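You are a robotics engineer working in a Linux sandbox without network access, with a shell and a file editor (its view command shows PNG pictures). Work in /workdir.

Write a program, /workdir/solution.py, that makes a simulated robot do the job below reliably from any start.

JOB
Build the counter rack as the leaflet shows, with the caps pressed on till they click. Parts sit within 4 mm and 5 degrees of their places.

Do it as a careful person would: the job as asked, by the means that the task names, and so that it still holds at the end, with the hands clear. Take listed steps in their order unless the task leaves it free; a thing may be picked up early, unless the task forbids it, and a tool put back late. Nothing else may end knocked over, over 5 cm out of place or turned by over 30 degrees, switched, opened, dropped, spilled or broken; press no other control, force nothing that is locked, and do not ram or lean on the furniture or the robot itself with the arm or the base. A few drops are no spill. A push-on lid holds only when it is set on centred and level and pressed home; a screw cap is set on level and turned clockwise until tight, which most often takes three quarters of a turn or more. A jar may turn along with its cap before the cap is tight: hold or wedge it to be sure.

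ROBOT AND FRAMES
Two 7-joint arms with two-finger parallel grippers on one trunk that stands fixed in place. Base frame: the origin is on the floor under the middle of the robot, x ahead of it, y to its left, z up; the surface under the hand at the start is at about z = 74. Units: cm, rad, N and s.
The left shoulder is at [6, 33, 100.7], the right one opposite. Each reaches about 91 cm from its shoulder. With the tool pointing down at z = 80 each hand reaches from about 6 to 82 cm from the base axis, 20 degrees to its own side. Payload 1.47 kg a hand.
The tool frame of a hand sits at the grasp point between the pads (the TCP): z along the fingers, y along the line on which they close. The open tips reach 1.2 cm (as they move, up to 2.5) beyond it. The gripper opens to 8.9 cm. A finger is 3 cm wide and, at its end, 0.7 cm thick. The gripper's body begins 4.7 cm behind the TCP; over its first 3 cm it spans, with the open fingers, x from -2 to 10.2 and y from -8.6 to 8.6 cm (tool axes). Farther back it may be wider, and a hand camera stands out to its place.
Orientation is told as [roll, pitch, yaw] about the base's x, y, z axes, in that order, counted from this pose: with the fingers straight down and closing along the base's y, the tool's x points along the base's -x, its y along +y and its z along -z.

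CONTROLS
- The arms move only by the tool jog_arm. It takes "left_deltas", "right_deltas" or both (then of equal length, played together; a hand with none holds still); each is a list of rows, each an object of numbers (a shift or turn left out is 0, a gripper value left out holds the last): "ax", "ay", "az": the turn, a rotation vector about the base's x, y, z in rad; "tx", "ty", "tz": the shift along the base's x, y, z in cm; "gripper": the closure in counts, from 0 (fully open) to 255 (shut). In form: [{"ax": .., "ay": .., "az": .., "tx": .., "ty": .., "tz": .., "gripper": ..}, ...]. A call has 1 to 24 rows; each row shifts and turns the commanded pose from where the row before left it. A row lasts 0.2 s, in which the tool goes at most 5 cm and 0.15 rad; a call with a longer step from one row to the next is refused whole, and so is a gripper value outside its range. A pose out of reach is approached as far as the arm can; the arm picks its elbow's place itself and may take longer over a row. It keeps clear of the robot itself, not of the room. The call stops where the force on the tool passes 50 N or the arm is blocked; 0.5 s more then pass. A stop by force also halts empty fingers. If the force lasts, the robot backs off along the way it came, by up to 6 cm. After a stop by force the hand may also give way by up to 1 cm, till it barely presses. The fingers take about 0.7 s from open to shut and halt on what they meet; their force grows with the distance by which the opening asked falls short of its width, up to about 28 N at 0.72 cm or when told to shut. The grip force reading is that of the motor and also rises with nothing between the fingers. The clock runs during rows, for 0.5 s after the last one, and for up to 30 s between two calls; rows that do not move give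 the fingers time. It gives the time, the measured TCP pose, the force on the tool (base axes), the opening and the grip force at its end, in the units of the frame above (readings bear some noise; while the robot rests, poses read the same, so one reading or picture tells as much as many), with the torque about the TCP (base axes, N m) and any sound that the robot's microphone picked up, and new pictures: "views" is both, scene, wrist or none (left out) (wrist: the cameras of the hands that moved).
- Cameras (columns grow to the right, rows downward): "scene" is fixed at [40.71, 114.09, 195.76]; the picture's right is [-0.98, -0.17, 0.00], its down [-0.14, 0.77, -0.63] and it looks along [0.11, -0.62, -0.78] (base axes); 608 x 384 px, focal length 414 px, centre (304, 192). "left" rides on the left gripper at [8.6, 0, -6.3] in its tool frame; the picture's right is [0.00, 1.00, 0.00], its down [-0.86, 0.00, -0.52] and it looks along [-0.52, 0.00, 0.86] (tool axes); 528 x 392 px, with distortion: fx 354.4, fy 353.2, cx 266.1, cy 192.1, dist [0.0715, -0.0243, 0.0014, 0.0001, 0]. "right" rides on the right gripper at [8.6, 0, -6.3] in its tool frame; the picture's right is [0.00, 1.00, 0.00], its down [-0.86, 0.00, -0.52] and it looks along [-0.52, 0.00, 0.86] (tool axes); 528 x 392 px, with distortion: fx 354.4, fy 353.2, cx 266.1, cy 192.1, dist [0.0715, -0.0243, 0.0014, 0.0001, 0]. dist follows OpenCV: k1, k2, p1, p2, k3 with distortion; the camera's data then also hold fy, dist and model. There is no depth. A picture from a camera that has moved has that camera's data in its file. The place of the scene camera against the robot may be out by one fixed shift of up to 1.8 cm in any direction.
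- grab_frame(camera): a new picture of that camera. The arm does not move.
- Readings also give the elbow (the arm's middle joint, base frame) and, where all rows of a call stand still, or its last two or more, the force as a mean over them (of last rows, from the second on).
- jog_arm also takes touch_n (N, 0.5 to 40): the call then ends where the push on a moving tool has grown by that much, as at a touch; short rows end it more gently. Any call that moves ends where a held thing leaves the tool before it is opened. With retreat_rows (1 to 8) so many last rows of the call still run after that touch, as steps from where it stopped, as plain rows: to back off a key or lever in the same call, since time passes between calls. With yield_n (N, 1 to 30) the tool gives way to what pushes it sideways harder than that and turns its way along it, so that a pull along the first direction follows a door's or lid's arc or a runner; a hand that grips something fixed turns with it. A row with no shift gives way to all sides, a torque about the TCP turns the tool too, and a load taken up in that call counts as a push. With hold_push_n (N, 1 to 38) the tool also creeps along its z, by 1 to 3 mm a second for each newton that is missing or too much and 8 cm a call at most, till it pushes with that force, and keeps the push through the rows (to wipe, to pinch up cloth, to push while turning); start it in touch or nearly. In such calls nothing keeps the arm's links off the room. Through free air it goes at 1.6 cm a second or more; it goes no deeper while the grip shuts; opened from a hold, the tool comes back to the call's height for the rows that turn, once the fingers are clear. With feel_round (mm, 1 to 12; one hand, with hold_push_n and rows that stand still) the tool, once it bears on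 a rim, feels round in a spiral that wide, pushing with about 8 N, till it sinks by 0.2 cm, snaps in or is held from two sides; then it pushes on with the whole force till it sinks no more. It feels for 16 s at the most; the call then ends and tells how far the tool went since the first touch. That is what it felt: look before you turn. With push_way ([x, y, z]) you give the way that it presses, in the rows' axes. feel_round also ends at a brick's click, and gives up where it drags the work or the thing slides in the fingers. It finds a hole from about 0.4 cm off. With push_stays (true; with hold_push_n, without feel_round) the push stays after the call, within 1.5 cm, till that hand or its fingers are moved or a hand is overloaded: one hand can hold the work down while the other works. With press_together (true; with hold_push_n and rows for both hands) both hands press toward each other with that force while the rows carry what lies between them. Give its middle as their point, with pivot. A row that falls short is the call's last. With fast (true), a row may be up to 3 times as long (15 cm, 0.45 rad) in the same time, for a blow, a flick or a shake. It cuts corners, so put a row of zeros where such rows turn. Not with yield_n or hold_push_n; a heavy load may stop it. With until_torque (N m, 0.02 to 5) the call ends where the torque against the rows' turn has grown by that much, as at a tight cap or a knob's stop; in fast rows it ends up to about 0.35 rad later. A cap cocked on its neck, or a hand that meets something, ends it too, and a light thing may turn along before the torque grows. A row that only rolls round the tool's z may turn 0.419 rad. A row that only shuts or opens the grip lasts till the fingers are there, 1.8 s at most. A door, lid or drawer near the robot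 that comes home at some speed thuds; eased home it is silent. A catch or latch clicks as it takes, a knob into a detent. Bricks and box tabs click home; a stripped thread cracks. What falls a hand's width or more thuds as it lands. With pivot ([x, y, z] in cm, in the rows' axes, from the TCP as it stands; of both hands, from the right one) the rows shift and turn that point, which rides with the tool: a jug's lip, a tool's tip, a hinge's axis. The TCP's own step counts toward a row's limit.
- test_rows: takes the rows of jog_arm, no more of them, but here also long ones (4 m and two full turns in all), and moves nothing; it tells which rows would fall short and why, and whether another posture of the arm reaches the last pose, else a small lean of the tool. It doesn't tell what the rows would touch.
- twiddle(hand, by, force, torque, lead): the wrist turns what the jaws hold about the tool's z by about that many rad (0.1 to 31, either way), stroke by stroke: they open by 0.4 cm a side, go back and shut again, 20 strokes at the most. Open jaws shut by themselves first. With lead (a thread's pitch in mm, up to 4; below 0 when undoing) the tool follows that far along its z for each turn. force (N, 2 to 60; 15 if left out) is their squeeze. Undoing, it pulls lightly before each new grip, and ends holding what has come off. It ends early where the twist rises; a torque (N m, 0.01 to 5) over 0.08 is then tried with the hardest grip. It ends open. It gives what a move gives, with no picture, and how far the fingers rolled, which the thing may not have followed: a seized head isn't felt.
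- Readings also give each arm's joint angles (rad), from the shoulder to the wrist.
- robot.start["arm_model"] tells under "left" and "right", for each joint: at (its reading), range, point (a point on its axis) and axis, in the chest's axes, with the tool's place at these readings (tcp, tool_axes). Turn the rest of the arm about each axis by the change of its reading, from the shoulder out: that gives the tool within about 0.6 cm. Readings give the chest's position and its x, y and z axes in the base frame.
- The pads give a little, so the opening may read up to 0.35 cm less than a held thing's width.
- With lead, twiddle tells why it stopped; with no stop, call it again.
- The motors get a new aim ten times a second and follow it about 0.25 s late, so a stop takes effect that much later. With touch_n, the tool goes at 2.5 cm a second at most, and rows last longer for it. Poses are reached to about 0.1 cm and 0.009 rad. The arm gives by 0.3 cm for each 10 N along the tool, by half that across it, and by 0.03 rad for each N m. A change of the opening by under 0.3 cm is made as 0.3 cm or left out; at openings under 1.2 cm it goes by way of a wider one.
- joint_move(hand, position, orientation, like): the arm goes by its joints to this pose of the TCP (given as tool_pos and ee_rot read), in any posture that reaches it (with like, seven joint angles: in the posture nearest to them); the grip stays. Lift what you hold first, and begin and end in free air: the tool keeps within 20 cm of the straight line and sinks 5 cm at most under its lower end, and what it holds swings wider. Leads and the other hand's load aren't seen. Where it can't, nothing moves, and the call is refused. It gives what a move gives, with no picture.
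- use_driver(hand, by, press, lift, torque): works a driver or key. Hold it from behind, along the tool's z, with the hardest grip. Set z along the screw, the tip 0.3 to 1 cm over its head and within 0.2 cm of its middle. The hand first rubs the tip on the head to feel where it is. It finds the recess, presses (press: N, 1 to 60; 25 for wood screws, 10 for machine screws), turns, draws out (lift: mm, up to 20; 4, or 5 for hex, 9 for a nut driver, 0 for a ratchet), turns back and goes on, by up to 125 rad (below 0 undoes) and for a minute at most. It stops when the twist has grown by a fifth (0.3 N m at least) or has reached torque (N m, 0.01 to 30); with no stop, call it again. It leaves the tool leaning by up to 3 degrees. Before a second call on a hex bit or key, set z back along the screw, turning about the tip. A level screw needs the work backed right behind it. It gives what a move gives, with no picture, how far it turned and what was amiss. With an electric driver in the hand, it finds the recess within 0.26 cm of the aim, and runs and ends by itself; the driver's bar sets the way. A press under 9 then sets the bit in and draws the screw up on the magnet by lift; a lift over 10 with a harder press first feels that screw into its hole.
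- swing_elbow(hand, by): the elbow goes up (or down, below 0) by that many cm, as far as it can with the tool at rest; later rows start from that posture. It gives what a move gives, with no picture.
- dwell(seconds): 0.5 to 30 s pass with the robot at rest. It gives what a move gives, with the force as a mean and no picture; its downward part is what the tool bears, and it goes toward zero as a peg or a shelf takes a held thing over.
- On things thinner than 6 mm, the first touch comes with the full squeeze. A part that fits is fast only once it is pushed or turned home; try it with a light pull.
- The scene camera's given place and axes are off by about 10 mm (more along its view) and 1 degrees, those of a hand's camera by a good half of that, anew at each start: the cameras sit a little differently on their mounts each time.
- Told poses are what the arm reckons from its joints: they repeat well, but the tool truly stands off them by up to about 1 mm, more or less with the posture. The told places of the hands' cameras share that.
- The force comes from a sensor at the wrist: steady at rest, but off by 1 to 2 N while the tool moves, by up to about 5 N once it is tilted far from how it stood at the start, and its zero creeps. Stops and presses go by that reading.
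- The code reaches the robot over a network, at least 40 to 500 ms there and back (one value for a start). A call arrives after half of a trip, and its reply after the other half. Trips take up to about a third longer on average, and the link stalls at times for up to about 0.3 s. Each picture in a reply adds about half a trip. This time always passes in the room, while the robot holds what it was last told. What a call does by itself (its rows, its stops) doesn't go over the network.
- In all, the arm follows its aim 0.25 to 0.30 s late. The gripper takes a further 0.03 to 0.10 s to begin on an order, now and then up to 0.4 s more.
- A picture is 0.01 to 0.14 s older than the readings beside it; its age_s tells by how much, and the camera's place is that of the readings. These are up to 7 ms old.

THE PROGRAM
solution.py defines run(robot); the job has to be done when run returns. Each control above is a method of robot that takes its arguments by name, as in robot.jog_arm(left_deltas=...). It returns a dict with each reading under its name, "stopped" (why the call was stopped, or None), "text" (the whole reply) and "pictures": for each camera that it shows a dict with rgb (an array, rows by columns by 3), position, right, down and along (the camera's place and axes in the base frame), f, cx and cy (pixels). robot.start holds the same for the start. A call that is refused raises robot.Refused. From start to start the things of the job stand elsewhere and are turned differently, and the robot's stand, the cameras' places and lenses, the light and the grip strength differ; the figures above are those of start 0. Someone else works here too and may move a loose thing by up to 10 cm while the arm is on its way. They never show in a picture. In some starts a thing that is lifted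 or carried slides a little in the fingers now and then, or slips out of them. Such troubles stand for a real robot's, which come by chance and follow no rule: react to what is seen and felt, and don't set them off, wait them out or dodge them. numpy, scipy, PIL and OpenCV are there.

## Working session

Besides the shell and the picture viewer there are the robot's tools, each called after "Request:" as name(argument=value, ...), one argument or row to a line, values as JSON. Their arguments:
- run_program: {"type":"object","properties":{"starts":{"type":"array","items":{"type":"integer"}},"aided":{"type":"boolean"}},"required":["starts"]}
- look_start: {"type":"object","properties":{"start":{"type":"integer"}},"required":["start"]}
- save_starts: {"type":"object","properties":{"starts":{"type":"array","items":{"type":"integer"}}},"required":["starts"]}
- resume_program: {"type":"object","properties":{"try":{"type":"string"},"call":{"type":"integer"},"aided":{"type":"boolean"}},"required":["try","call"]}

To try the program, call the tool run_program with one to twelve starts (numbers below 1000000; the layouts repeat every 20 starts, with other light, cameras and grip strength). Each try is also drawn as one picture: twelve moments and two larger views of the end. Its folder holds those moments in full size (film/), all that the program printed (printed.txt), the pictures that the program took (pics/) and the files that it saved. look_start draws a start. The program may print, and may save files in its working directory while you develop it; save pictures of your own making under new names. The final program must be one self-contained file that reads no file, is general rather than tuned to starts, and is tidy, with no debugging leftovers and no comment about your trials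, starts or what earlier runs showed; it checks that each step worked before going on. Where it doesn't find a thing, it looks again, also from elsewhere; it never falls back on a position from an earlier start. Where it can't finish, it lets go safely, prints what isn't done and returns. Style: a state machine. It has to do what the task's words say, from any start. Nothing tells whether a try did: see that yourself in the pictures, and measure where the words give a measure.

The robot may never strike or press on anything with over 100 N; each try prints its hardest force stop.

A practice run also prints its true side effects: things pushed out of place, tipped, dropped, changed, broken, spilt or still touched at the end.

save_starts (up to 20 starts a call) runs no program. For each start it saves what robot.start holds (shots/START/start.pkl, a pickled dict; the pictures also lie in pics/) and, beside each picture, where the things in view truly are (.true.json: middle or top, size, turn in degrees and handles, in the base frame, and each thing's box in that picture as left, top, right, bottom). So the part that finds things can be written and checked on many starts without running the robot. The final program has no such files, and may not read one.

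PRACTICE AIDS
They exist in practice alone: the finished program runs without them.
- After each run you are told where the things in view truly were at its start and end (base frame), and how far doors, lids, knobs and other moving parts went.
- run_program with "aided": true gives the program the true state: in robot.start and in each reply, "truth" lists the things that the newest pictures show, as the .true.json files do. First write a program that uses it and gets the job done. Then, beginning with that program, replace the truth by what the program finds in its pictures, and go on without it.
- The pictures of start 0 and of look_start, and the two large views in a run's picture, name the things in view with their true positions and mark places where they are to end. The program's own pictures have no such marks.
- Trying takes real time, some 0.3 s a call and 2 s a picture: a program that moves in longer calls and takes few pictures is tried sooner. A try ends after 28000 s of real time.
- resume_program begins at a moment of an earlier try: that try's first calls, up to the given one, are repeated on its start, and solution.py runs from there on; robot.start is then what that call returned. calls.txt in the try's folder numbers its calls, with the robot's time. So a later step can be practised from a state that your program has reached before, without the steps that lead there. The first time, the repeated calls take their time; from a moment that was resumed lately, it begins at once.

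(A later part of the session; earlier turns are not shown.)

```bash
cd /workdir; cat dev/src/60_robot.py dev/src/72_skills.py
```

```text
# --------------------------------------------------------------------------------------
# The robot and what it believes about the room
# --------------------------------------------------------------------------------------

ROW_KEYS = ("tx", "ty", "tz", "ax", "ay", "az")
IN_FRONT, OVER_TABLE = (18.0, 120.0), (33.0, 64.0)
BEHIND = np.array([span((-40, -9), 24, (60, 220)), span((-60, -24), 200, (60, 220))])
UNSEEN = np.array([span((24, 110), 220, (TABLE, 97.0)), span((82, 110), 220, (TABLE, 102.0))])


class Setback(Exception):
    """A step did not work; the state machine decides what to try next."""


class Refusal(Setback):
    """The robot would not carry out a call."""


class Lost(Exception):
    """A part is not where it was believed to be."""

    def __init__(self, part, why):
        super().__init__(f"the {part.shape.name} {why}")
        self.part = part


class Arm:
    """One arm: its readings, its load and the calls that move it."""

    def __init__(self, cell, name, kinematics):
        self.cell, self.name, self.kinematics = cell, name, kinematics
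        self.side = np.sign(kinematics.shoulder[1])
        self.camera = Camera()
        self.aim = pose()
        self.load = self.grip = self.pinch = None
        self.way_back = []

    def read(self, reply):
        rotation = Rotation.from_euler("xyz", reply[f"{self.name}_ee_rot"]).as_matrix() @ TOOL_DOWN
        self.tool = pose(reply[f"{self.name}_tool_pos"], rotation)
        self.joints = np.array(reply[f"{self.name}_joint angles"])
        self.force = np.array(reply[f"{self.name}_contact_force"])
        self.opening = float(np.clip(reply[f"{self.name}_opening"], 0, FULL_OPENING))
        shift, spin = difference(self.aim, self.tool)
        if norm(shift) > 0.4 or norm(spin) > 0.03:
            self.aim = self.tool
        if self.load:
            self.load.frame = self.tool @ self.grip

    def hold(self, part, frame):
        """Notes that the part is in the fingers, at this frame."""
        if self.load is not part:
            self.load, self.pinch = part, self.opening
        self.grip, part.frame = inverse(self.tool) @ frame, frame

    @property
    def other(self):
        return next(arm for arm in self.cell.arms if arm is not self)

    @property
    def body(self):
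        """The hand with its load, in the tool frame."""
        return merged([hand_solid(self.opening)] + ([solid(self.grip, self.load.shape.hull)] if self.load else []))

    @property
    def balls(self):
        return link_balls(*self.kinematics.frames(self.joints))[0]

    def play_rows(self, rows, **options):
        return self.cell.call("jog_arm", **{f"{self.name}_deltas": rows}, **options)

    def jog(self, target, touch=5.0, step=1.0):
        """Feels its way along a straight line; tells whether it got to the end without a touch."""
        start = self.aim
        shift, spin = difference(start, target)
        count = math.ceil(max(norm(shift) / step, norm(spin) / (0.04 * step)) - 0.01)
        for first in range(0, count, 24):
            rows = [dict(zip(ROW_KEYS, map(float, np.r_[shift, spin] / count)))] * min(24, count - first)
            self.aim = between(start, target, (first + len(rows)) / count)
            if self.play_rows(rows, touch_n=touch)["stopped"]:
                self.aim = self.tool
                return False
        return True

    def press_down(self, force, **options):
        self.play_rows([{}] * 8, hold_push_n=force, push_way=[0.0, 0.0, -1.0], **options)
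        self.aim = self.tool

    def advance(self, target):
        """Jogs one step further into a tight place, and notes the way back."""
        self.way_back.append(self.aim)
        return self.jog(target)

    def withdraw(self):
        """Goes back to free air by the way that has been noted."""
        while self.way_back:
            self.jog(self.way_back.pop(), touch=15.0, step=2.0)

    def set_opening(self, opening):
        self.play_rows([{"gripper": int(np.clip(round(255 * (1 - opening / FULL_OPENING)), 0, 255))}])

    def let_go(self, room):
        self.load = None
        self.set_opening(self.opening + room)

    def travel(self, goal):
        """Goes to a posture through free air."""
        if np.abs(goal - self.joints).max() < 0.02:
            return
        space, body = self.cell.space(self), self.body
        for clearance in (2.8, 1.2):
            path = find_path(space, body, self.joints, goal, clearance, OVER_TABLE if self.load else IN_FRONT)
            if path:
                break
        else:
            raise Setback(f"there is no free path for the {self.name} arm")
        for posture in path:
            try:
                self.move_straight(posture, 1.5 if self.load else 2.6)
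            except Refusal:
                self.move_straight(posture, CREEP)

    def move_straight(self, goal, longest):
        """A straight move of the joints, in pieces no longer than given."""
        robot_alone = self.cell.space(self, without=self.cell.parts)
        for posture in short_moves(robot_alone, hand_solid(self.opening), self.joints, goal, longest):
            tool = self.kinematics.forward(posture)
            angles = Rotation.from_matrix(tool[:3, :3] @ TOOL_DOWN).as_euler("xyz")
            reply = self.cell.call("joint_move", hand=self.name, position=tool[:3, 3].tolist(),
                                   orientation=angles.tolist(), like=posture.tolist())
            if reply["stopped"] or norm(self.balls - link_balls(*self.kinematics.frames(posture))[0]).max() > 6.0:
                raise Setback(f"the {self.name} arm did not get to its posture")
            self.aim = tool

    def look(self):
        picture = self.cell.call("grab_frame", camera=self.name)["pictures"][self.name]
        return View(picture, self.camera, self.cell.robot_blockers(self))


class Cell:
    """The two arms and the things that they know of."""

    def __init__(self, robot):
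        self.robot = robot
        chest = pose(robot.start["chest position"], np.array(robot.start["chest axes"]).T)
        self.arms = [Arm(self, name, Kinematics(robot.start["arm_model"][name], chest)) for name in ("left", "right")]
        self.columns = np.array([arm.kinematics.shoulder - k * 6 * Z for arm in self.arms for k in range(2, 5)])
        self.parts = []
        self.unseen = [UNSEEN]
        self.click_heard = False
        self.random = np.random.default_rng(0)
        for arm in self.arms:
            arm.read(robot.start)

    def call(self, control, **arguments):
        try:
            reply = getattr(self.robot, control)(**arguments)
        except self.robot.Refused as refusal:
            raise Refusal(f"{control} was refused: {refusal}") from None
        for arm in self.arms:
            if f"{arm.name}_tool_pos" in reply:
                arm.read(reply)
        self.click_heard |= any(sound in reply["text"] for sound in ("snap", "click"))
        for arm in self.arms:
            if arm.load and (arm.opening < 0.5 * arm.pinch or f"({arm.name} hand): the held thing left" in reply["text"]):
                raise Lost(arm.load, "slipped out of the fingers")
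        return reply

    @property
    def rack(self):
        """The parts that are in their places, beginning with the plinth."""
        return [part for part in self.parts if part.done]

    @property
    def free_arms(self):
        return [arm for arm in self.arms if not arm.load]

    def blockers(self, but=None):
        return [part.blocker for part in self.parts if part is not but]

    def space(self, arm, without=(), extra=(), postures=None):
        """What the arm has to keep clear of, with the other arm in the given postures or as it stands."""
        other = arm.other
        parts = [part for part in [*self.parts, *extra] if part is not arm.load and part not in without]
        solids = [solid(*part.blocker) for part in parts] + [solid(pose(), boxes) for boxes in (BEHIND, *self.unseen)]
        balls, radii = [self.columns, other.kinematics.shoulder], [np.full(len(self.columns), 6.5), LINK_RADII[:1]]
        for posture in [other.joints] if postures is None else postures:
            frames = other.kinematics.frames(posture)
            solids.append(solid(frames[2][0], hand_boxes(other.opening)))
            if other.load and other.load not in without:
                solids.append(solid(frames[2][0] @ other.grip, other.load.shape.hull))
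            balls.append(link_balls(*frames)[0])
            radii.append(LINK_RADII)
        return Space(arm.kinematics, merged(solids), np.vstack(balls), np.concatenate(radii))

    def robot_blockers(self, arm):
        """The parts of the robot that may hide something from the arm's camera."""
        return [(arm.tool, grown(finger_boxes(arm.opening)[:8], 0.1)),
                (arm.other.tool, hand_boxes(arm.other.opening)), (pose(), link_cubes(arm.other.balls, 0.85))]


def viewing_tools(eyes, targets, rolls, dip=0.0):
    """Tool poses that put the camera at each eye, looking at its target, for several rolls.

    With a dip, the target shows so far above the picture's middle, away from the fingers.
    """
    along = unit(np.atleast_2d(targets - eyes))[:, None]
    level = unit(cross(along, unit(Z + 0.01 * X)))
    angles = 2 * math.pi * np.arange(rolls)[:, None] / rolls
    right = np.cos(angles) * level + np.sin(angles) * cross(along, level)
    axes = np.stack([right, cross(along, right), np.broadcast_to(along, right.shape)], -1)
    return (pose(np.atleast_2d(eyes)[:, None], axes @ turn(-dip * X)) @ inverse(CAMERA)).reshape(-1, 4, 4)


def go_to_best(arm, tools, costs=0.0, coming=()):
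    """Takes the arm to the cheapest of the tool poses that it can get to; tells whether it did.

    It stays out of the postures that the other arm is coming to.
    """
    space, body = arm.cell.space(arm, postures=[arm.other.joints, *coming]), arm.body
    reach = reach_along(space, tools[:, None], body, arm.joints, space.hand_gaps(tools, body) > 2.5)
    total = reach.costs + costs
    for best in np.argsort(total)[:3]:
        if np.isfinite(total[best]):
            try:
                arm.travel(reach.joints[best])
                return True
            except Setback:
                continue
    return False


def park(arm, coming=()):
    """Takes the arm out of the other one's way."""
    random = arm.cell.random
    spots = random.uniform((34, 38, 108), (50, 58, 124), (24, 3)) * (1, arm.side, 1)
    rotations = turn(np.outer(random.uniform(-math.pi, math.pi, len(spots)), Z)) @ (arm.tool[:3, :3] if arm.load else TOOL_DOWN)
    go_to_best(arm, pose(spots, rotations), coming=coming)


def postures_along(arm, first, tools):
    postures = [first]
    for tool in tools:
        postures.append(arm.kinematics.follow(postures[-1], tool[None], 6)[0][0])
    return postures


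def go_to_start(arm, postures):
    """Takes the arm to the first of the postures, once the other arm has made room for all of them."""
    other = arm.other
    crossed = other.tool[1, 3] * other.side < -5.0
    if crossed or arm.cell.space(other, postures=postures).gaps(other.joints[None], other.body)[0] < 1.0:
        park(other, postures)
    try:
        arm.travel(postures[0])
    except Setback:
        park(other, postures)
        arm.travel(postures[0])
# --------------------------------------------------------------------------------------
# Skills: taking up, handing over, putting in place
# --------------------------------------------------------------------------------------

SEATED = 0.4
PRESS_FORCES = (24.0, 30.0)


def widest_opening(space, tool, width):
    """The widest opening that the hand has room for on its way to the grasp."""
    tools = np.array([backed(tool, distance) for distance in np.linspace(0, HOVER, 7)])
    openings = width + np.array([3.6, 2.8, 2.0, 1.5, FINGER_ROOM, 0.7])
    gaps = np.array([space.hand_gaps(tools, hand_solid(width + 0.7, opening)).min() for opening in openings])
    return openings[np.argmax(gaps >= min(0.5, max(gaps[-2], min(gaps[-1], 0.1)) - 0.01))]


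def pinched_frame(arm, part):
    """Where the part is once the fingers have centred it; the opening tells whether they have turned it too."""
    tool = inverse(part.frame) @ arm.tool
    spins = np.arange(-45, 46, 3) * DEG if part.shape in (UPRIGHT, CAP) and abs(tool[2, 1]) < 0.1 else np.zeros(1)
    turned_tools = pose(rotation=turn(np.outer(spins, Z))) @ tool
    widths = np.abs(turned_tools[:, :3, 1]) @ np.diff(part.shape.hull[0])[:, 0]
    return arm.tool @ inverse(turned_tools[np.argmin(np.abs(widths - arm.opening) + 0.3 * np.abs(spins))])


def grasp(arm, part, tool, width):
    """Moves in from the hover and shuts the fingers on the part."""
    opening, aim = arm.opening, part.frame @ tool
    if arm.advance(backed(aim, 0.6 * HOVER)):
        arm.advance(aim)
    if norm((arm.tool - aim)[:3, 3]) > 0.45:
        raise Setback(f"the {arm.name} hand touched something on its way to the {part.shape.name}")
    arm.set_opening(0.0)
    narrowest = min(width, np.diff(part.shape.hull[0]).min() if part.shape is not CAP else CAP_WIDTH)
    if not max(0.4 * narrowest, narrowest - 0.45) < arm.opening < width + 0.5:
        arm.set_opening(opening)
        raise Setback(f"the {arm.name} hand did not get hold of the {part.shape.name}")
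    arm.hold(part, pinched_frame(arm, part))


def take_up(pick):
    _, arm, part, tool, width, joints = pick
    aim = part.frame @ tool
    go_to_start(arm, postures_along(arm, joints, [aim, raised(aim, LIFT)]))
    arm.set_opening(widest_opening(arm.cell.space(arm), aim, width))
    sight_loose(arm, part)
    if norm((part.frame @ tool - aim)[:3, 3]) > 1.0:
        raise Lost(part, "has been shifted")
    grasp(arm, part, tool, width)
    arm.way_back = [raised(arm.aim, LIFT)]
    arm.withdraw()


def hand_over(giver, tool, width, postures):
    taker, part = giver.other, giver.load
    go_to_start(giver, [postures[0]])
    aim = part.frame @ tool
    sight_work(giver, apply(part.frame, part.shape.corners[:8]))
    if is_astray(aim, part.frame @ tool):
        raise Setback(f"the {part.shape.name} has slid in the fingers")
    taker.set_opening(width + 2.0)
    taker.travel(postures[1])
    grasp(taker, part, tool, width)
    taker.way_back = []
    giver.way_back = [backed(giver.aim, HOVER)]
    giver.let_go(2.0)
    giver.withdraw()


def is_astray(planned, needed):
    """Whether the tool would have to leave its planned pose by so much that the plan no longer holds."""
    shift, spin = difference(planned, needed)
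    return norm(shift) > 2.0 or norm(spin) > 10 * DEG


class Placing:
    """Puts an arm's load into a place in the rack, while the other hand watches."""

    def __init__(self, arm, place, plan):
        self.arm, self.place, self.drop, self.part = arm, place, plan.drop, arm.load
        arm.hold(self.part, self.part.frame @ inverse(plan.symmetry))
        self.planned = [self.carrying(step.frame) for step in self.way]
        seated = self.carrying(self.end)
        self.postures = postures_along(arm, plan.joints, [*self.planned[1:], seated, *way_out(place, seated)])

    @property
    def way(self):
        return self.place.way_in(self.place.goal())

    @property
    def end(self):
        """The frame in which the load is to be let go."""
        return raised(self.place.goal(), self.drop)

    @property
    def height(self):
        return self.part.frame[2, 3] - self.end[2, 3]

    @property
    def points(self):
        return apply(self.part.frame, self.place.key_points())

    def carrying(self, frame):
        """The tool pose that brings the load to a frame."""
        return frame @ inverse(self.arm.grip)

    def run(self, wary):
        self.bring_in(wary)
        if not self.seat():
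            raise Setback(f"the {self.place.name} does not go in")
        self.release()
        self.check()
        self.arm.withdraw()

    def look(self):
        if not sight_work(self.arm, self.points, [bearer.part for bearer in self.place.bearers], self.postures):
            raise Setback(f"the {self.arm.other.name} hand has no view of the {self.place.name}")
        self.arm.hold(self.part, self.place.confined(self.part.frame))

    def line_up(self, number):
        """Brings the load to this step of its way by sight; a large correction is looked at again."""
        for _ in range(3):
            self.look()
            aim = self.way[number].frame
            if is_astray(self.planned[number], self.carrying(aim)):
                raise Setback(f"the {self.part.shape.name} has slid in the fingers")
            off = self.place.misfit(self.part.frame, aim)
            if self.arm.jog(self.carrying(aim)) and off < 0.8:
                return
        raise Setback(f"the {self.place.name} does not line up")

    def bring_in(self, wary):
        go_to_start(self.arm, self.postures)
        for number, step in enumerate(self.way):
            if number and not self.arm.advance(self.carrying(self.way[number].frame)):
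                raise Setback(f"the {self.place.name} touched something on its way in")
            if step.look or wary and not number:
                self.line_up(number)

    def seat(self):
        """Lowers the load; if it catches on the way, lifts it and lines it up anew. Tells whether it is in."""
        arm = self.arm
        for _ in range(3):
            arm.way_back.append(arm.aim)
            arm.jog(self.carrying(raised(self.end, 0.0 if self.drop else -0.3)), step=0.3)
            if self.settle():
                return True
            arm.jog(arm.way_back.pop(), touch=15.0)
            self.line_up(-1)
        return False

    def settle(self):
        """Tells whether the lowered load is in. A long part can swivel unfelt, so it is looked at."""
        self.look()
        return self.place.misfit(self.part.frame, self.end) < SEATED + 0.05

    def release(self):
        arm = self.arm
        arm.way_back = way_out(self.place, arm.aim)[::-1]
        arm.let_go(FINGER_ROOM)
        self.place.fill(self.part)
        arm.jog(arm.way_back.pop(), touch=15.0)

    def check(self):
        """Makes sure that the part has stayed in its seat; before it is given up, it is looked at from another side."""
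        views = [self.arm.look()]
        for view in itertools.islice(watch(self.arm, self.part, self.points, self.postures), 2):
            views.append(view)
            if sight_seated(self.arm.cell, self.place, views) < SEATED:
                self.place.fill(self.part)
                return
        self.place.vacate()
        raise Lost(self.part, f"does not sit right as the {self.place.name}")


class Plugging(Placing):
    """A part that catches on the rim of its seat is felt into it."""

    loose_height = SEATED

    def settle(self):
        if self.height > self.loose_height:
            self.arm.press_down(12.0, feel_round=4)
        return self.height < self.loose_height


class Capping(Plugging):
    """A cap is only set on, as it would slide in the fingers before it clicks."""

    loose_height = CAP_DEPTH / 2

    def seat(self):
        """A cap that will not go on at all is taken to be upside down."""
        seated = super().seat()
        if not seated:
            self.arm.hold(self.part, self.part.frame @ CAP_FLIP)
        return seated


class SettingDown(Placing):
    """Sets the load down on a free spot of the table."""

    def look(self):
        sight_work(self.arm, self.points, (), self.postures)

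    def settle(self):
        return self.height < 2 * SEATED

    def check(self):
        sight_loose(self.arm, self.part)


def put_in(arm, place, plan, wary=False):
    way = SettingDown if isinstance(place, Spot) else {UPRIGHT: Plugging, CAP: Capping}.get(place.shape, Placing)
    way(arm, place, plan).run(wary)


def press_home(place, press):
    """Presses on a cap with the shut finger tips until it clicks."""
    _, arm, offset, joints = press
    cap = place.part
    go_to_start(arm, postures_along(arm, joints, [shifted(offset, cap.frame[:3, 3])]))
    arm.set_opening(0.0)
    if sight_rack(arm.cell, [arm.look()], [cap]):
        raise Lost(cap, "is no longer on its upright")
    bearing = shifted(offset, cap.frame[:3, 3])
    if not arm.advance(raised(bearing, 1.2)) or arm.advance(raised(bearing, -0.8)):
        raise Lost(cap, "was not felt where it was seen")
    for force in PRESS_FORCES:
        arm.press_down(force)
        if arm.cell.click_heard:
            place.clicked, arm.cell.click_heard = True, False
            return arm.withdraw()
    raise Setback(f"the {place.name} has not clicked")
```

```bash
cd /workdir; cat dev/src/52_detect.py dev/src/70_sight.py
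```

```text
# --------------------------------------------------------------------------------------
# Finding the parts in a set of pictures
# --------------------------------------------------------------------------------------

WHOLE_TABLE = np.array([(26.0, 100.0), (-82.0, 82.0)])
ROOM = np.array([*WHOLE_TABLE, (TABLE, TABLE + 28)])
GOOD_SUPPORT, NEW_SUPPORT = 0.32, 0.4


class Chart:
    """The pictures laid over one another on level planes: what lies in a plane agrees in all."""

    SCALE, BORDER = 3, 72

    def __init__(self, views, tall=()):
        self.views, self.origin, self.layers = views, WHOLE_TABLE[:, 0], {}
        self.cells = (np.diff(WHOLE_TABLE)[:, 0] // 2).astype(int) + 1
        self.size = self.cells * 2 * self.SCALE
        self.sources = []
        for view in views:
            clear = 1 - cv2.dilate(view.cover([*view.blockers, *(part.blocker for part in tall)]), np.ones((5, 5)))
            clear[[0, -1]] = clear[:, [0, -1]] = 0
            tones = cv2.GaussianBlur(view.rgb @ COLOUR_AXES, (0, 0), 0.8)
            self.sources.append((cv2.merge([*cv2.split(tones), clear.astype(np.float32)]), cv2.merge(view.classes[:COOL])))

    def place(self, cell):
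        return self.origin + (np.asarray(cell) + 0.5) / self.SCALE

    def layer(self, height):
        """Maps of the colour classes, and of the edges by the cosine and sine of twice their way."""
        if height not in self.layers:
            axes = [start + 2 * np.arange(-1, count + 1) + 1 for start, count in zip(self.origin, self.cells)]
            grid, rim = np.stack(np.meshgrid(*axes, [height], indexing="ij"), -1)[:, :, 0], 2 * self.SCALE
            total, weight = np.zeros((*self.size, 6), np.float32), np.zeros((*self.size, 1), np.float32)
            for view, (tones, classes) in zip(self.views, self.sources):
                pixels = cv2.resize(view.project(grid).astype(np.float32), None, fx=rim, fy=rim)[rim:-rim, rim:-rim]
                flat = sample(tones, pixels)
                clear = cv2.erode(np.ascontiguousarray(flat[..., 3]), np.ones((3, 3)))[..., None]
                gx, gy = (cv2.Sobel(flat, -1, k, 1 - k)[..., :3] / (4 * flat[..., :1] + 100) for k in (0, 1))
                xx, yy, xy = dot(gx, gx), dot(gy, gy), dot(gx, gy)
                edges = cv2.merge([xx - yy, 2 * xy]) / (xx + yy + 0.07 ** 2)[..., None]
                total[..., :4] += sample(classes, pixels) * clear
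                total[..., 4:] += edges * clear
                weight += clear
            maps = (total / (weight + 0.2)).transpose(2, 0, 1)
            self.layers[height] = np.pad(maps, ((0, 0), (self.BORDER,) * 2, (self.BORDER,) * 2))
        return self.layers[height]

    def probes(self, shape, rest):
        """Where to look for the shape's colour, for other colours and for its level edges."""
        coarse = np.isinf(shape.spacing) & ~shape.printed
        points, normals = apply(rest, shape.points[coarse]), shape.normals[coarse] @ rest[:3, :3].T
        upper = normals[..., 2].min(1) > -0.9
        points, normals = points[upper], normals[upper]
        outward = unit((normals * (np.abs(normals[..., 2:]) < 0.9) * (1, 1, 0)).sum(1))
        outer = ~shape.contains(apply(inverse(rest), points + 1.2 * outward - 0.2 * Z)) & (dot(outward, points - rest[:3, 3]) > 0)
        chosen = np.random.default_rng(0).permutation(np.nonzero(outer)[0])[:40]
        points, outward, level = points[chosen], outward[chosen], normals[chosen, :, 2].max(1) > 0.9
        low = np.round(points[:, 2] * 2) / 2
        heights = np.where(points[:, 2] < TABLE + 7, low, 3 * np.round(points[:, 2] / 3))
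        return points, outward, level, heights

    def guesses(self, shape, rest):
        """Scores and frames for the shape, lying as in rest but shifted and turned on the level."""
        points, outward, level, heights = self.probes(shape, rest)
        layers, colour = [self.layer(height) for height in heights], min(shape.colour, LIGHT)
        period = math.pi if shape is BAR else 2 * math.pi / len(shape.symmetry)
        step = np.clip(0.55 / norm(points[:, :2]).max(), 3 * DEG, 15 * DEG)
        best, best_yaw = np.zeros(self.size, np.float32), np.zeros(self.size, np.float32)
        for yaw in np.arange(0, period, step):
            rotation, score = turn(yaw * Z), np.zeros(self.size, np.float32)
            for point, way, edge, maps in zip(points @ rotation.T, outward @ rotation.T, level, layers):
                terms = [(colour, -0.5, 1.0), (colour, 1.1, -0.6)]
                if edge:
                    terms += [(4, 0.0, way[0] ** 2 - way[1] ** 2), (5, 0.0, 2 * way[0] * way[1])]
                for channel, offset, weight in terms:
                    x, y = (self.BORDER + round(self.SCALE * (point[k] + offset * way[k])) for k in (0, 1))
                    cv2.scaleAdd(maps[channel, x:x + self.size[0], y:y + self.size[1]], weight / len(points), score, score)
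            best_yaw[score > best] = yaw
            np.maximum(best, score, out=best)
        peaks = np.argwhere((best >= cv2.dilate(best, np.ones((7, 7)))) & (best > 0.45))
        return [(best[x, y], pose((*self.place((x, y)), 0), turn(best_yaw[x, y] * Z)) @ rest) for x, y in peaks]


def overlaps(shape, frame, parts, depth=0.5):
    """Whether the shape would reach into the table or into a part; a thing may stand in the holder."""
    others = merged([solid(part.frame, part.shape.hull if part.shape is LEAFLET else part.shape.boxes)
                     for part in parts if part.shape is not HOLDER])
    body = solid(pose(), shape.hull if shape is LEAFLET else shape.boxes)
    return min(body_gaps(frame[None], body, others)[0], table_gaps(frame[None], body)[0]) < -depth


def levelled(shape, frame):
    """The frame, turned about the shape's middle until its steepest axis is upright."""
    steepest = frame[:3, np.argmax(np.abs(frame[2, :3]))]
    lean = cross(steepest * np.sign(steepest[2]), Z)
    return turned(frame, unit(lean) * math.asin(min(1, norm(lean))), apply(frame, shape.middle))


def settled(views, shape, fit, blockers):
    """The fit, or one that rests squarely on the table if that suits the pictures as well."""
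    rest = shape.resting(levelled(shape, fit.frame), TABLE)
    if norm(apply(rest, shape.corners) - apply(fit.frame, shape.corners)).max() > 1.5:
        return fit
    resting = fit_pose(views, shape, rest, on_table(0.5, 0.05), blockers, (5, 2))
    sunk = apply(fit.frame, shape.corners)[:, 2].min() < TABLE + 0.3
    return resting if resting.support > (0.8 if sunk else 0.97) * fit.support else fit


def evidence(fit):
    return (fit.support - 0.25) * math.sqrt(fit.count)


def best_fit(views, shape, frames, freedom, blockers, reaches=(7, 3, 2), centre=None, margin=0.0):
    """The best of the fits that begin at each of the frames; another has to beat the first one by the margin."""
    if len(frames) > 3:
        fits = [fit_pose(views, shape, frame, freedom, blockers, reaches[:1], centre) for frame in frames[1:]]
        frames = [frames[0], *(fit.frame for fit in sorted(fits, key=evidence)[-3:])]
    first, *others = (fit_pose(views, shape, frame, freedom, blockers, reaches, centre) for frame in frames)
    return max([first, *(fit for fit in others if evidence(fit) > evidence(first) + margin)], key=evidence)


def turned_over(shape, frame):
    """The frame, and those in which the shape lies in the same spot with another side up."""
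    bottom = apply(frame, shape.corners)[:, 2].min()
    return [shape.resting(frame @ alike, bottom) for alike in shape.alike]


def right_way_up(views, shape, frame, blockers):
    """A cap has the same outline upside down, but its top is even and its hollow is not."""
    if shape is not CAP:
        return frame
    grid, votes = np.array(list(itertools.product(np.linspace(-0.95, 0.95, 7), repeat=2))), 0.0
    for view in views:
        facing = unit(view.frame[:3, 3] - apply(frame, CAP.middle)) @ frame[:3, 2]
        points = apply(frame, np.column_stack([grid, np.full(len(grid), CAP_HEIGHT * (facing > 0))]))
        pixels = view.project(points)
        if abs(facing) > 0.4 and view.holds(pixels).all() and view.unblocked(points, blockers).all():
            darkest, brightest = np.percentile(sample(cv2.blur(view.rgb, (3, 3)), pixels[None]).sum(-1), (10, 90))
            votes += facing * (2 * ramp(brightest / (darkest + 1), 1.22, 1.5) - 1) / norm(points[0] - view.frame[:3, 3])
    return frame @ CAP_FLIP if votes > 0 else frame


def usual_guesses(chart, shape):
    """Frames at which the shape may stand on the table as it was laid out, each with its variants."""
    rest = shape.resting(pose(rotation=LEAFLET_LEAN if shape is LEAFLET else np.eye(3)), TABLE)
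    spins = pose(rotation=turn(np.outer(np.arange(0, 360, 30 if shape is UPRIGHT else 360) * DEG, Z)))
    return [(score, frame @ spins) for score, frame in chart.guesses(shape, rest)]


def fallen_guesses(chart, shape, heights):
    """Frames at which the shape may have come to lie, on any side and on top of other things."""
    template, rotation = (BAR, turn(X * math.pi / 2)) if shape is UPRIGHT else (shape, np.eye(3))
    rest = pose(-rotation @ shape.middle, rotation)
    return [(score, turned_over(shape, frame)) for height in heights
            for score, frame in chart.guesses(template, template.resting(rest, height))]


def colour_volume(views, colour, known):
    """For each cubic centimetre of the room, how far the pictures agree that something unknown of the colour fills it."""
    grid = np.stack(np.meshgrid(*(np.arange(*limits) + 0.5 for limits in ROOM), indexing="ij"), -1)
    volume = np.zeros(grid.shape[:3], np.float32)
    for view in views:
        alike, every = (cv2.dilate(view.cover([*view.blockers, *(part.blocker for part in parts)]), np.ones((5, 5)))
                        for parts in ([part for part in known if min(part.shape.colour, LIGHT) == colour], known))
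        shown = cv2.dilate(view.classes[colour], np.ones((3, 3)))
        votes = np.pad((shown * (1 - alike) - 3 * (1 - shown) * (1 - every))[1:-1, 1:-1], 1)
        eye = view.frame[:3, 3]
        beyond = (eye + (grid - eye) * (eye[2] - TABLE) / np.maximum(eye[2] - grid[..., 2:], 1.0))[..., :2]
        before_table = ((beyond > WHOLE_TABLE[:, 0] + 5) & (beyond < WHOLE_TABLE[:, 1] - 5)).all(-1)
        volume += np.minimum(sample(votes, view.project(grid).reshape(len(grid), -1, 2)).reshape(volume.shape), before_table)
    return np.clip(volume / 5, -1, 1)


def leaning_guesses(views, shape, known):
    """Frames in any attitude at which the shape would just fill a patch of its colour, found by a narrowing random search."""
    volume, random = colour_volume(views, min(shape.colour, LIGHT), known), np.random.default_rng(0)
    seeds = np.argwhere(volume > 0.3) + ROOM[:, 0] + 0.5
    if not len(seeds):
        return []
    half, spots = np.diff((BAR if shape is UPRIGHT else shape).bounds)[:, 0] / 2, random.uniform(-1, 1, (60, 3))
    probes = np.array([spots * (half - 0.2), spots / np.abs(spots).max(1, keepdims=True) * (half + 1.5)])

    def scores(frames):
        places = np.einsum("nij,kpj->iknp", frames[:, :3, :3], probes) + (frames[:, :3, 3] - ROOM[:, 0] - 0.5).T[:, None, :, None]
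        inside, outside = map_coordinates(volume, places, order=1, mode="grid-constant", cval=-1.0).mean(2)
        return inside - 0.3 * outside

    frames = pose(random.choice(seeds, 8000), Rotation.random(8000, random).as_matrix())
    for spread in np.geomspace(1.0, 0.08, 16):
        frames = np.repeat(frames[np.argsort(-scores(frames))[:round(200 * spread)]], 40, 0)
        steps = spread * random.normal(size=(len(frames), 6)) * (np.arange(len(frames)) % 40 > 0)[:, None]
        frames = pose(frames[:, :3, 3] + 2.0 * steps[:, :3], turn(0.25 * steps[:, 3:]) @ frames[:, :3, :3])
        frames = frames[scores(frames).reshape(-1, 40).argmax(1) + np.arange(0, len(frames), 40)]
    blockers = [part.blocker for part in known]
    fits = [fit_pose(views, shape, frame @ pose(-shape.middle), any_way(1.5, 0.15), blockers, (24, 12, 6, 3)) for frame in frames]
    return [(evidence(fit), [fit.frame]) for fit in fits]


def is_double(views, shape, frame, parts):
    """Whether the pictures show a known part of the same kind where the shape would be."""
    twins = [(part.frame, grown(shape.hull, 0.5)) for part in parts if part.shape is shape]
    axis = np.argmax(np.diff(shape.bounds))
    points = apply(frame, shape.middle + np.outer(np.linspace(-0.4, 0.4, 5), np.diff(shape.bounds)[axis] * np.eye(3)[axis]))
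    hits = [~view.unblocked(1.3 * points - 0.3 * view.frame[:3, 3], twins) & view.unblocked(points)
            for view in views if view.holds(view.project(points)).all()]
    return bool(hits) and np.mean(hits) > 0.7


def examine(views, shape, frames, freedom, others):
    """The best fit from these frames; one that does not agree with the other parts has no support."""
    blockers = [part.blocker for part in others]
    fit = fit_pose(views, shape, frames[0], freedom, blockers, (7,))
    if fit.support > 0.5 * GOOD_SUPPORT:
        fit = best_fit(views, shape, frames, freedom, blockers)
    if fit.support > 0.8 * GOOD_SUPPORT:
        fit = best_fit(views, shape, turned_over(shape, fit.frame), freedom, blockers, (5, 3, 2), margin=0.08)
        fit = settled(views, shape, fit, blockers)
        if evidence(fit) < 1.6 or overlaps(shape, fit.frame, others) or is_double(views, shape, fit.frame, others):
            return fit._replace(support=0.8 * GOOD_SUPPORT)
    return fit


def confirm(views, shape, guesses, known, freedom, least):
    """Fits the likeliest guesses and yields the parts that the pictures bear out, till too many have failed."""
    others, patience = list(known), 2.0
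    for _, frames in sorted(guesses, key=lambda guess: -guess[0]):
        frames = [frame for frame in frames if not overlaps(shape, frame, others, 0.9)]
        if frames and not is_double(views, shape, frames[0], others):
            fit = examine(views, shape, frames, freedom, others)
            if fit.support > least:
                others.append(Part(shape, right_way_up(views, shape, fit.frame, [other.blocker for other in others])))
                yield others[-1]
            elif (patience := patience - 0.04 - fit.support) < 0:
                return


def find(chart, shape, wanted, known, hints=(), shelves=()):
    """Up to so many parts of the shape besides the known ones; hints are frames at which one may be."""
    found = []

    def search(guesses, freedom, least):
        found.extend(itertools.islice(confirm(chart.views, shape, guesses, [*known, *found], freedom, least), wanted - len(found)))

    search([(0, [frame]) for frame in hints], any_way(0.8, 0.08), NEW_SUPPORT)
    if len(found) < wanted:
        search(usual_guesses(chart, shape), np.diag([0.6, 0.6, 0.3, 0.004, 0.004, 0.15]), GOOD_SUPPORT)
    if len(found) < wanted and shape in (UPRIGHT, BEAM, DECK, CAP):
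        search(fallen_guesses(chart, shape, [*TABLE + np.arange(4.0), *shelves]), any_way(0.7, 0.08), NEW_SUPPORT)
    if len(found) < wanted and shape in (UPRIGHT, BEAM, DECK):
        search(leaning_guesses(chart.views, shape, [*known, *found]), any_way(0.4, 0.04), NEW_SUPPORT)
    return found
# --------------------------------------------------------------------------------------
# Looking over the whole table
# --------------------------------------------------------------------------------------

STATIONS = np.array([((32, 10, 128), (60, 6, 78)), ((62, 12, 126), (66, -4, 78)), ((42, 26, 134), (46, 22, 78)),
                     ((68, 26, 128), (68, 40, 78)), ((54, 66, 126), (64, 36, 78)), ((30, 44, 130), (60, 46, 78))], float)
INVENTORY = {DECK: 2, BEAM: 4, HOLDER: 1, LEAFLET: 1, UPRIGHT: 4, CAP: 4}
LEDGES = {UPRIGHT: [POST_HEIGHT], BEAM: [BEAM_TOP], DECK: [RIB + 0.3, DECK_TOP]}
LOOKING_OPENING = 1.5


def clear_the_view(arm):
    if abs(arm.opening - LOOKING_OPENING) > 0.4:
        arm.set_opening(LOOKING_OPENING)


def tour(cell, stray):
    """Pictures of the table from high over it, each hand on its own side, up to so far off the stations."""
    views = []
    for arm in cell.free_arms:
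        clear_the_view(arm)
        for eye, target in STATIONS * (1, arm.side, 1):
            eye = eye + stray * cell.random.uniform((-1, -1, -0.5), (1, 1, 0.2))
            if go_to_best(arm, viewing_tools(eye, target, 12)):
                views.append(arm.look())
    return views


def eyes_round(cell, target, distances, elevations, count):
    """Camera places on all sides of a point."""
    azimuth, elevation, distance = cell.random.uniform(*zip((0, 360), elevations, distances), (count, 3)).T
    return target + distance[:, None] * (heading(azimuth * DEG) * np.cos(elevation * DEG)[:, None] + np.outer(np.sin(elevation * DEG), Z))


def share_in_sight(eyes, points, blockers):
    """For each camera place, the share of the points that nothing hides."""
    hidden = np.zeros((len(points), len(eyes)), bool)
    for frame, boxes in blockers:
        back = inverse(frame)
        hidden |= [pierces(point, apply(back, eyes), boxes) for point in apply(back, points)]
    return 1 - hidden.mean(0)


def look_round(cell, target, count, elevations=(45, 85)):
    """Pictures of one spot from several sides."""
    views = []
    for arm in itertools.islice(itertools.cycle(cell.free_arms), count):
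        eyes = eyes_round(cell, target, (30, 42), elevations, 80)
        costs = 6 * (1 - share_in_sight(eyes, target + 6 * CORNERS[1::2] * (1, 1, 0.2), cell.blockers()))
        for view in views:
            costs += 6 * ramp(norm(eyes - view.frame[:3, 3]), 22.0, 5.0)
        if go_to_best(arm, viewing_tools(eyes, target, 4), np.repeat(costs, 4)):
            clear_the_view(arm)
            views.append(arm.look())
    return views


def refit(cell, part, views, freedom=any_way(0.05, 0.004)):
    """A fit close to the part's frame that leaves out what only just shows behind other parts."""
    return fit_pose(views, part.shape, part.frame, freedom, [(frame, grown(boxes, 0.25)) for frame, boxes in cell.blockers(part)], (4, 2))


def is_gone(fit):
    """Whether the pictures show the part's place without it; the less they show, the worse the fit has to be."""
    return (0.3 - fit.support) * math.sqrt(fit.count) > 0.6


def find_plinth(cell, views):
    """The plinth's frame; the cameras' mountings are set right on it."""
    guesses = usual_guesses(Chart(views), PLINTH)
    if guesses:
        frame = max(guesses, key=lambda guess: guess[0])[1][0]
        plinth = Part(PLINTH, fit_pose(views, PLINTH, frame, on_table(1.0, 0.05), reaches=(14, 8)).frame)
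        errors = [arm.camera.error for arm in cell.arms]
        calibrate(views, [plinth], [], (26, 20, 16, 12, 8, 5, 3, 2))
        if fit_pose(views, PLINTH, plinth.frame, on_table(0.1, 0.01), reaches=(2,)).support > 0.8 * GOOD_SUPPORT:
            return plinth.frame
        for arm, error in zip(cell.arms, errors):
            arm.camera.error = error
    raise Setback("the plinth is not to be seen")


def still_there(cell, part, views):
    """Refits a loose part; false if the pictures show its place without it."""
    fit = refit(cell, part, views, on_table(0.3, 0.03) if part.level else any_way(0.2, 0.02))
    if fit.support > NEW_SUPPORT:
        part.frame = fit.frame
    return not is_gone(fit)


def missing(cell, shape):
    return INVENTORY[shape] - sum(part.shape is shape for part in cell.parts)


def take_stock(cell, views, hints=()):
    """Adds the parts that the pictures show and that were not known yet; hints are parts where they may be."""
    chart = Chart(views, tall=[part for part in cell.rack if part.shape is UPRIGHT])
    shelves = {round(part.frame[2, 3] + ledge) for part in cell.rack for ledge in LEDGES.get(part.shape, ())}
    for shape in INVENTORY:
        if missing(cell, shape):
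            frames = [hint.frame for hint in hints if hint.shape is shape]
            cell.parts += find(chart, shape, missing(cell, shape), cell.parts, frames, shelves)
            if shape in (BEAM, CAP):
                calibrate(views, [part for part in cell.parts if part.level and part.shape not in (LEAFLET, HOLDER)],
                          cell.parts, (4, 2))


# --------------------------------------------------------------------------------------
# Looking at the work
# --------------------------------------------------------------------------------------

CLOSE_REACHES, SURE_SUPPORT = (16, 6, 2), 0.5
LOOKOUT_DIP = 10 * DEG


def share_in_picture(tools, points):
    """For each tool pose, the share of the points that its camera shows clear of the fingers."""
    cameras = tools @ CAMERA
    across, down, depth = np.moveaxis((points - cameras[:, None, :3, 3]) @ cameras[:, :3, :3], -1, 0)
    return ((np.abs(across) < 0.66 * depth) & (np.abs(down + LOOKOUT_DIP * depth) < 0.32 * depth)).mean(1)


def watch(worker, part, points, coming=()):
    """Yields pictures of these points of a part, taken by the free hand, each across the line of sight of the last.

    The free hand keeps out of the postures that the worker is coming to.
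    """
    cell, observer, target = worker.cell, worker.other, points.mean(0)
    blockers = [*cell.blockers(part), *cell.robot_blockers(observer)[1:]]
    distances = 0.9 * norm(points - target).max() + np.array([18.0, 32.0])
    eye = apply(observer.tool, CAMERA[:3, 3])
    seen = share_in_sight(eye[None], points, blockers) * share_in_picture(observer.tool[None], points)
    if seen[0] > 0.6 and norm(eye - target) < distances[1] + 4.0 and observer.opening < 2 * LOOKING_OPENING:
        yield observer.look()
    else:
        eye = apply(worker.tool, CAMERA[:3, 3])
    while True:
        eyes = eyes_round(cell, target, distances, (28 if part.shape is DECK else 10, 70), 600)
        eyes = eyes[norm(eyes - observer.kinematics.shoulder) < 76]
        end_on = ((unit(eyes - target) @ (points - target).T) ** 2).sum(1) / ((points - target) ** 2).sum()
        costs = (10 * (1 - share_in_sight(eyes, points, blockers)) + 0.1 * norm(eyes - target) + 8 * end_on
                 + 8 * (unit(eyes - target) @ unit(eye - target)) ** 2)
        for batch in np.array_split(np.argsort(costs), 3):
            tools = viewing_tools(eyes[batch], target, 6, LOOKOUT_DIP)
            if go_to_best(observer, tools, np.repeat(costs[batch], 6) + 10 * (1 - share_in_picture(tools, points)), coming):
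                break
        else:
            return
        clear_the_view(observer)
        eye = apply(observer.tool, CAMERA[:3, 3])
        yield observer.look()


def slid(shape, frame, step):
    """The frame and, if the shape is long and thin, that frame slid along its length in such steps."""
    along = frame[:3, np.argmax(np.diff(shape.bounds))]
    distances = np.arange(step, 6.5, step) if shape in (UPRIGHT, BEAM) else ()
    return [frame] + [shifted(frame, sign * distance * along) for distance in distances for sign in (-1, 1)]


def sight_loose(arm, part):
    """Refits a part that lies before the hand."""
    standing = part.shape is UPRIGHT and abs(part.frame[2, 2]) > 0.5
    freedom = on_table(0.5, 0.06) if part.level else any_way(0.25, 0.02)
    views, blockers = [arm.look()], arm.cell.blockers(part)
    frames = [part.frame] if standing else slid(part.shape, part.frame, 1.5)
    fit = best_fit(views, part.shape, frames, freedom, blockers, CLOSE_REACHES, margin=0.3)
    if fit.support < GOOD_SUPPORT:
        raise Lost(part, "is no longer where it was")
    part.frame = right_way_up(views, part.shape, fit.frame, blockers)


def is_askew(arm):
    """Whether the load is held by its edges and not by two faces."""
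    return np.abs(arm.grip[1, :3]).max() < math.cos(9 * DEG) and arm.load.shape is not DECK


def play_in_hand(arm):
    """How the load may be off in the fingers: it slides and swivels between the pads, and a thin wall sags."""
    sag, swivel = {DECK: (0.05, 0.06), CAP: (0.005, 0.008)}.get(arm.load.shape, (0.015, 0.06))
    freedom = np.kron(np.eye(2), arm.tool[:3, :3]) @ np.diag([0.35, 0.2, 0.35, sag, swivel, sag])
    if is_askew(arm):
        freedom = np.column_stack([freedom, np.r_[0, 0, 0, 0.15 * arm.load.frame[:3, 2]]])
    return Unknown([arm.load], freedom, apply(arm.tool, (tip_reach(arm.opening) - 1.0) * Z))


def slipped(arm, centre):
    """Frames to which the load may have slipped between the pads. A deck that sags prises them apart."""
    frame, axes = arm.load.frame, arm.tool[:3, :3]
    if arm.load.shape is DECK:
        inward = axes[:, 1] * np.sign((arm.load.centre - centre) @ axes[:, 1])
        sag, hinge = math.asin(frame[:3, 2] @ inward), unit(cross(frame[:3, 2], inward))
        slips = [turned(frame, (angle * DEG - sag) * hinge, centre) for angle in np.arange(0, max(200 * (arm.opening - 0.33), 1), 7)[:5]]
    else:
        slips = [shifted(frame, 1.2 * axes @ way) for way in (0 * X, X, -X, Z, -Z)]
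    return [turned(slip, angle * DEG * axes[:, 1], centre) for slip in slips for angle in range(-64, 65, 8)]


def play_of_rack(cell):
    """How the rack may be off: as a whole on the table, each upright about its foot, and each other part."""
    plinth, *others = cell.rack
    return [Unknown(cell.rack, on_table(0.2, 0.006), plinth.centre)] + [
        Unknown([part], np.diag([0, 0, 0, 0.012, 0.012, 0.02])[:, 3:], part.frame[:3, 3]) if part.shape is UPRIGHT
        else Unknown([part], any_way(0.08, 0.02 if part.shape is CAP else 0.005), part.centre) for part in others]


def sight_rack(cell, views, wanted):
    """Refits the rack, and tells which of the wanted parts are gone from it."""
    adjust(views, play_of_rack(cell), cell.parts, (12, 6), wobble=0.1)
    return [part for part in wanted if is_gone(refit(cell, part, views))]


def sight_load(arm, views, own_view):
    """Finds how the load sits in the fingers: much as it did, or else slid and swivelled further."""
    (part,), freedom, centre = play_in_hand(arm)
    blockers = arm.cell.blockers(part)

    def search(frames, more_views=(), margin=0.35):
        return best_fit([*views, *more_views], part.shape, frames, freedom, blockers, CLOSE_REACHES, centre, margin)

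    fit = search(slid(part.shape, part.frame, 0.9))
    if fit.support < SURE_SUPPORT or part.shape is DECK:
        fit = search([fit.frame, *slipped(arm, centre)])
        fit = search(slid(part.shape, fit.frame, 0.9))
    if fit.support < GOOD_SUPPORT:
        raise Setback(f"the {part.shape.name} is not to be seen in the fingers")
    if part.shape is UPRIGHT:
        fit = search([fit.frame @ alike for alike in UPRIGHT.alike], [own_view], margin=0.55)
    arm.hold(part, fit.frame)


def sight_work(arm, points, bearers=(), coming=()):
    """Refits the load together with the parts that are to bear it; tells whether the free hand had a view."""
    cell, views = arm.cell, list(itertools.islice(watch(arm, arm.load, points, coming), 2))
    if views:
        own_view = arm.look()
        if bearers and (gone := sight_rack(cell, views, [cell.rack[0], *bearers])):
            raise Lost(gone[0], "is no longer where it was")
        sight_load(arm, views, own_view)
        adjust([*views, own_view], [play_in_hand(arm), *(play_of_rack(cell) if bearers else ())], cell.parts, (8, 4, 2), wobble=0.15)
        arm.hold(arm.load, arm.load.frame)
    return bool(views)


def sight_seated(cell, place, views):
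    """How far the part in a place is off its seat, by these pictures."""
    part = place.part
    part.frame = place.goal()
    adjust(views, [Unknown([part], any_way(0.3, 0.03), part.centre), *play_of_rack(cell)], cell.parts, (10, 5, 2), wobble=0.15)
    part.frame = place.confined(part.frame)
    return place.misfit(part.frame, place.goal()) if refit(cell, part, views).support > GOOD_SUPPORT else np.inf
```

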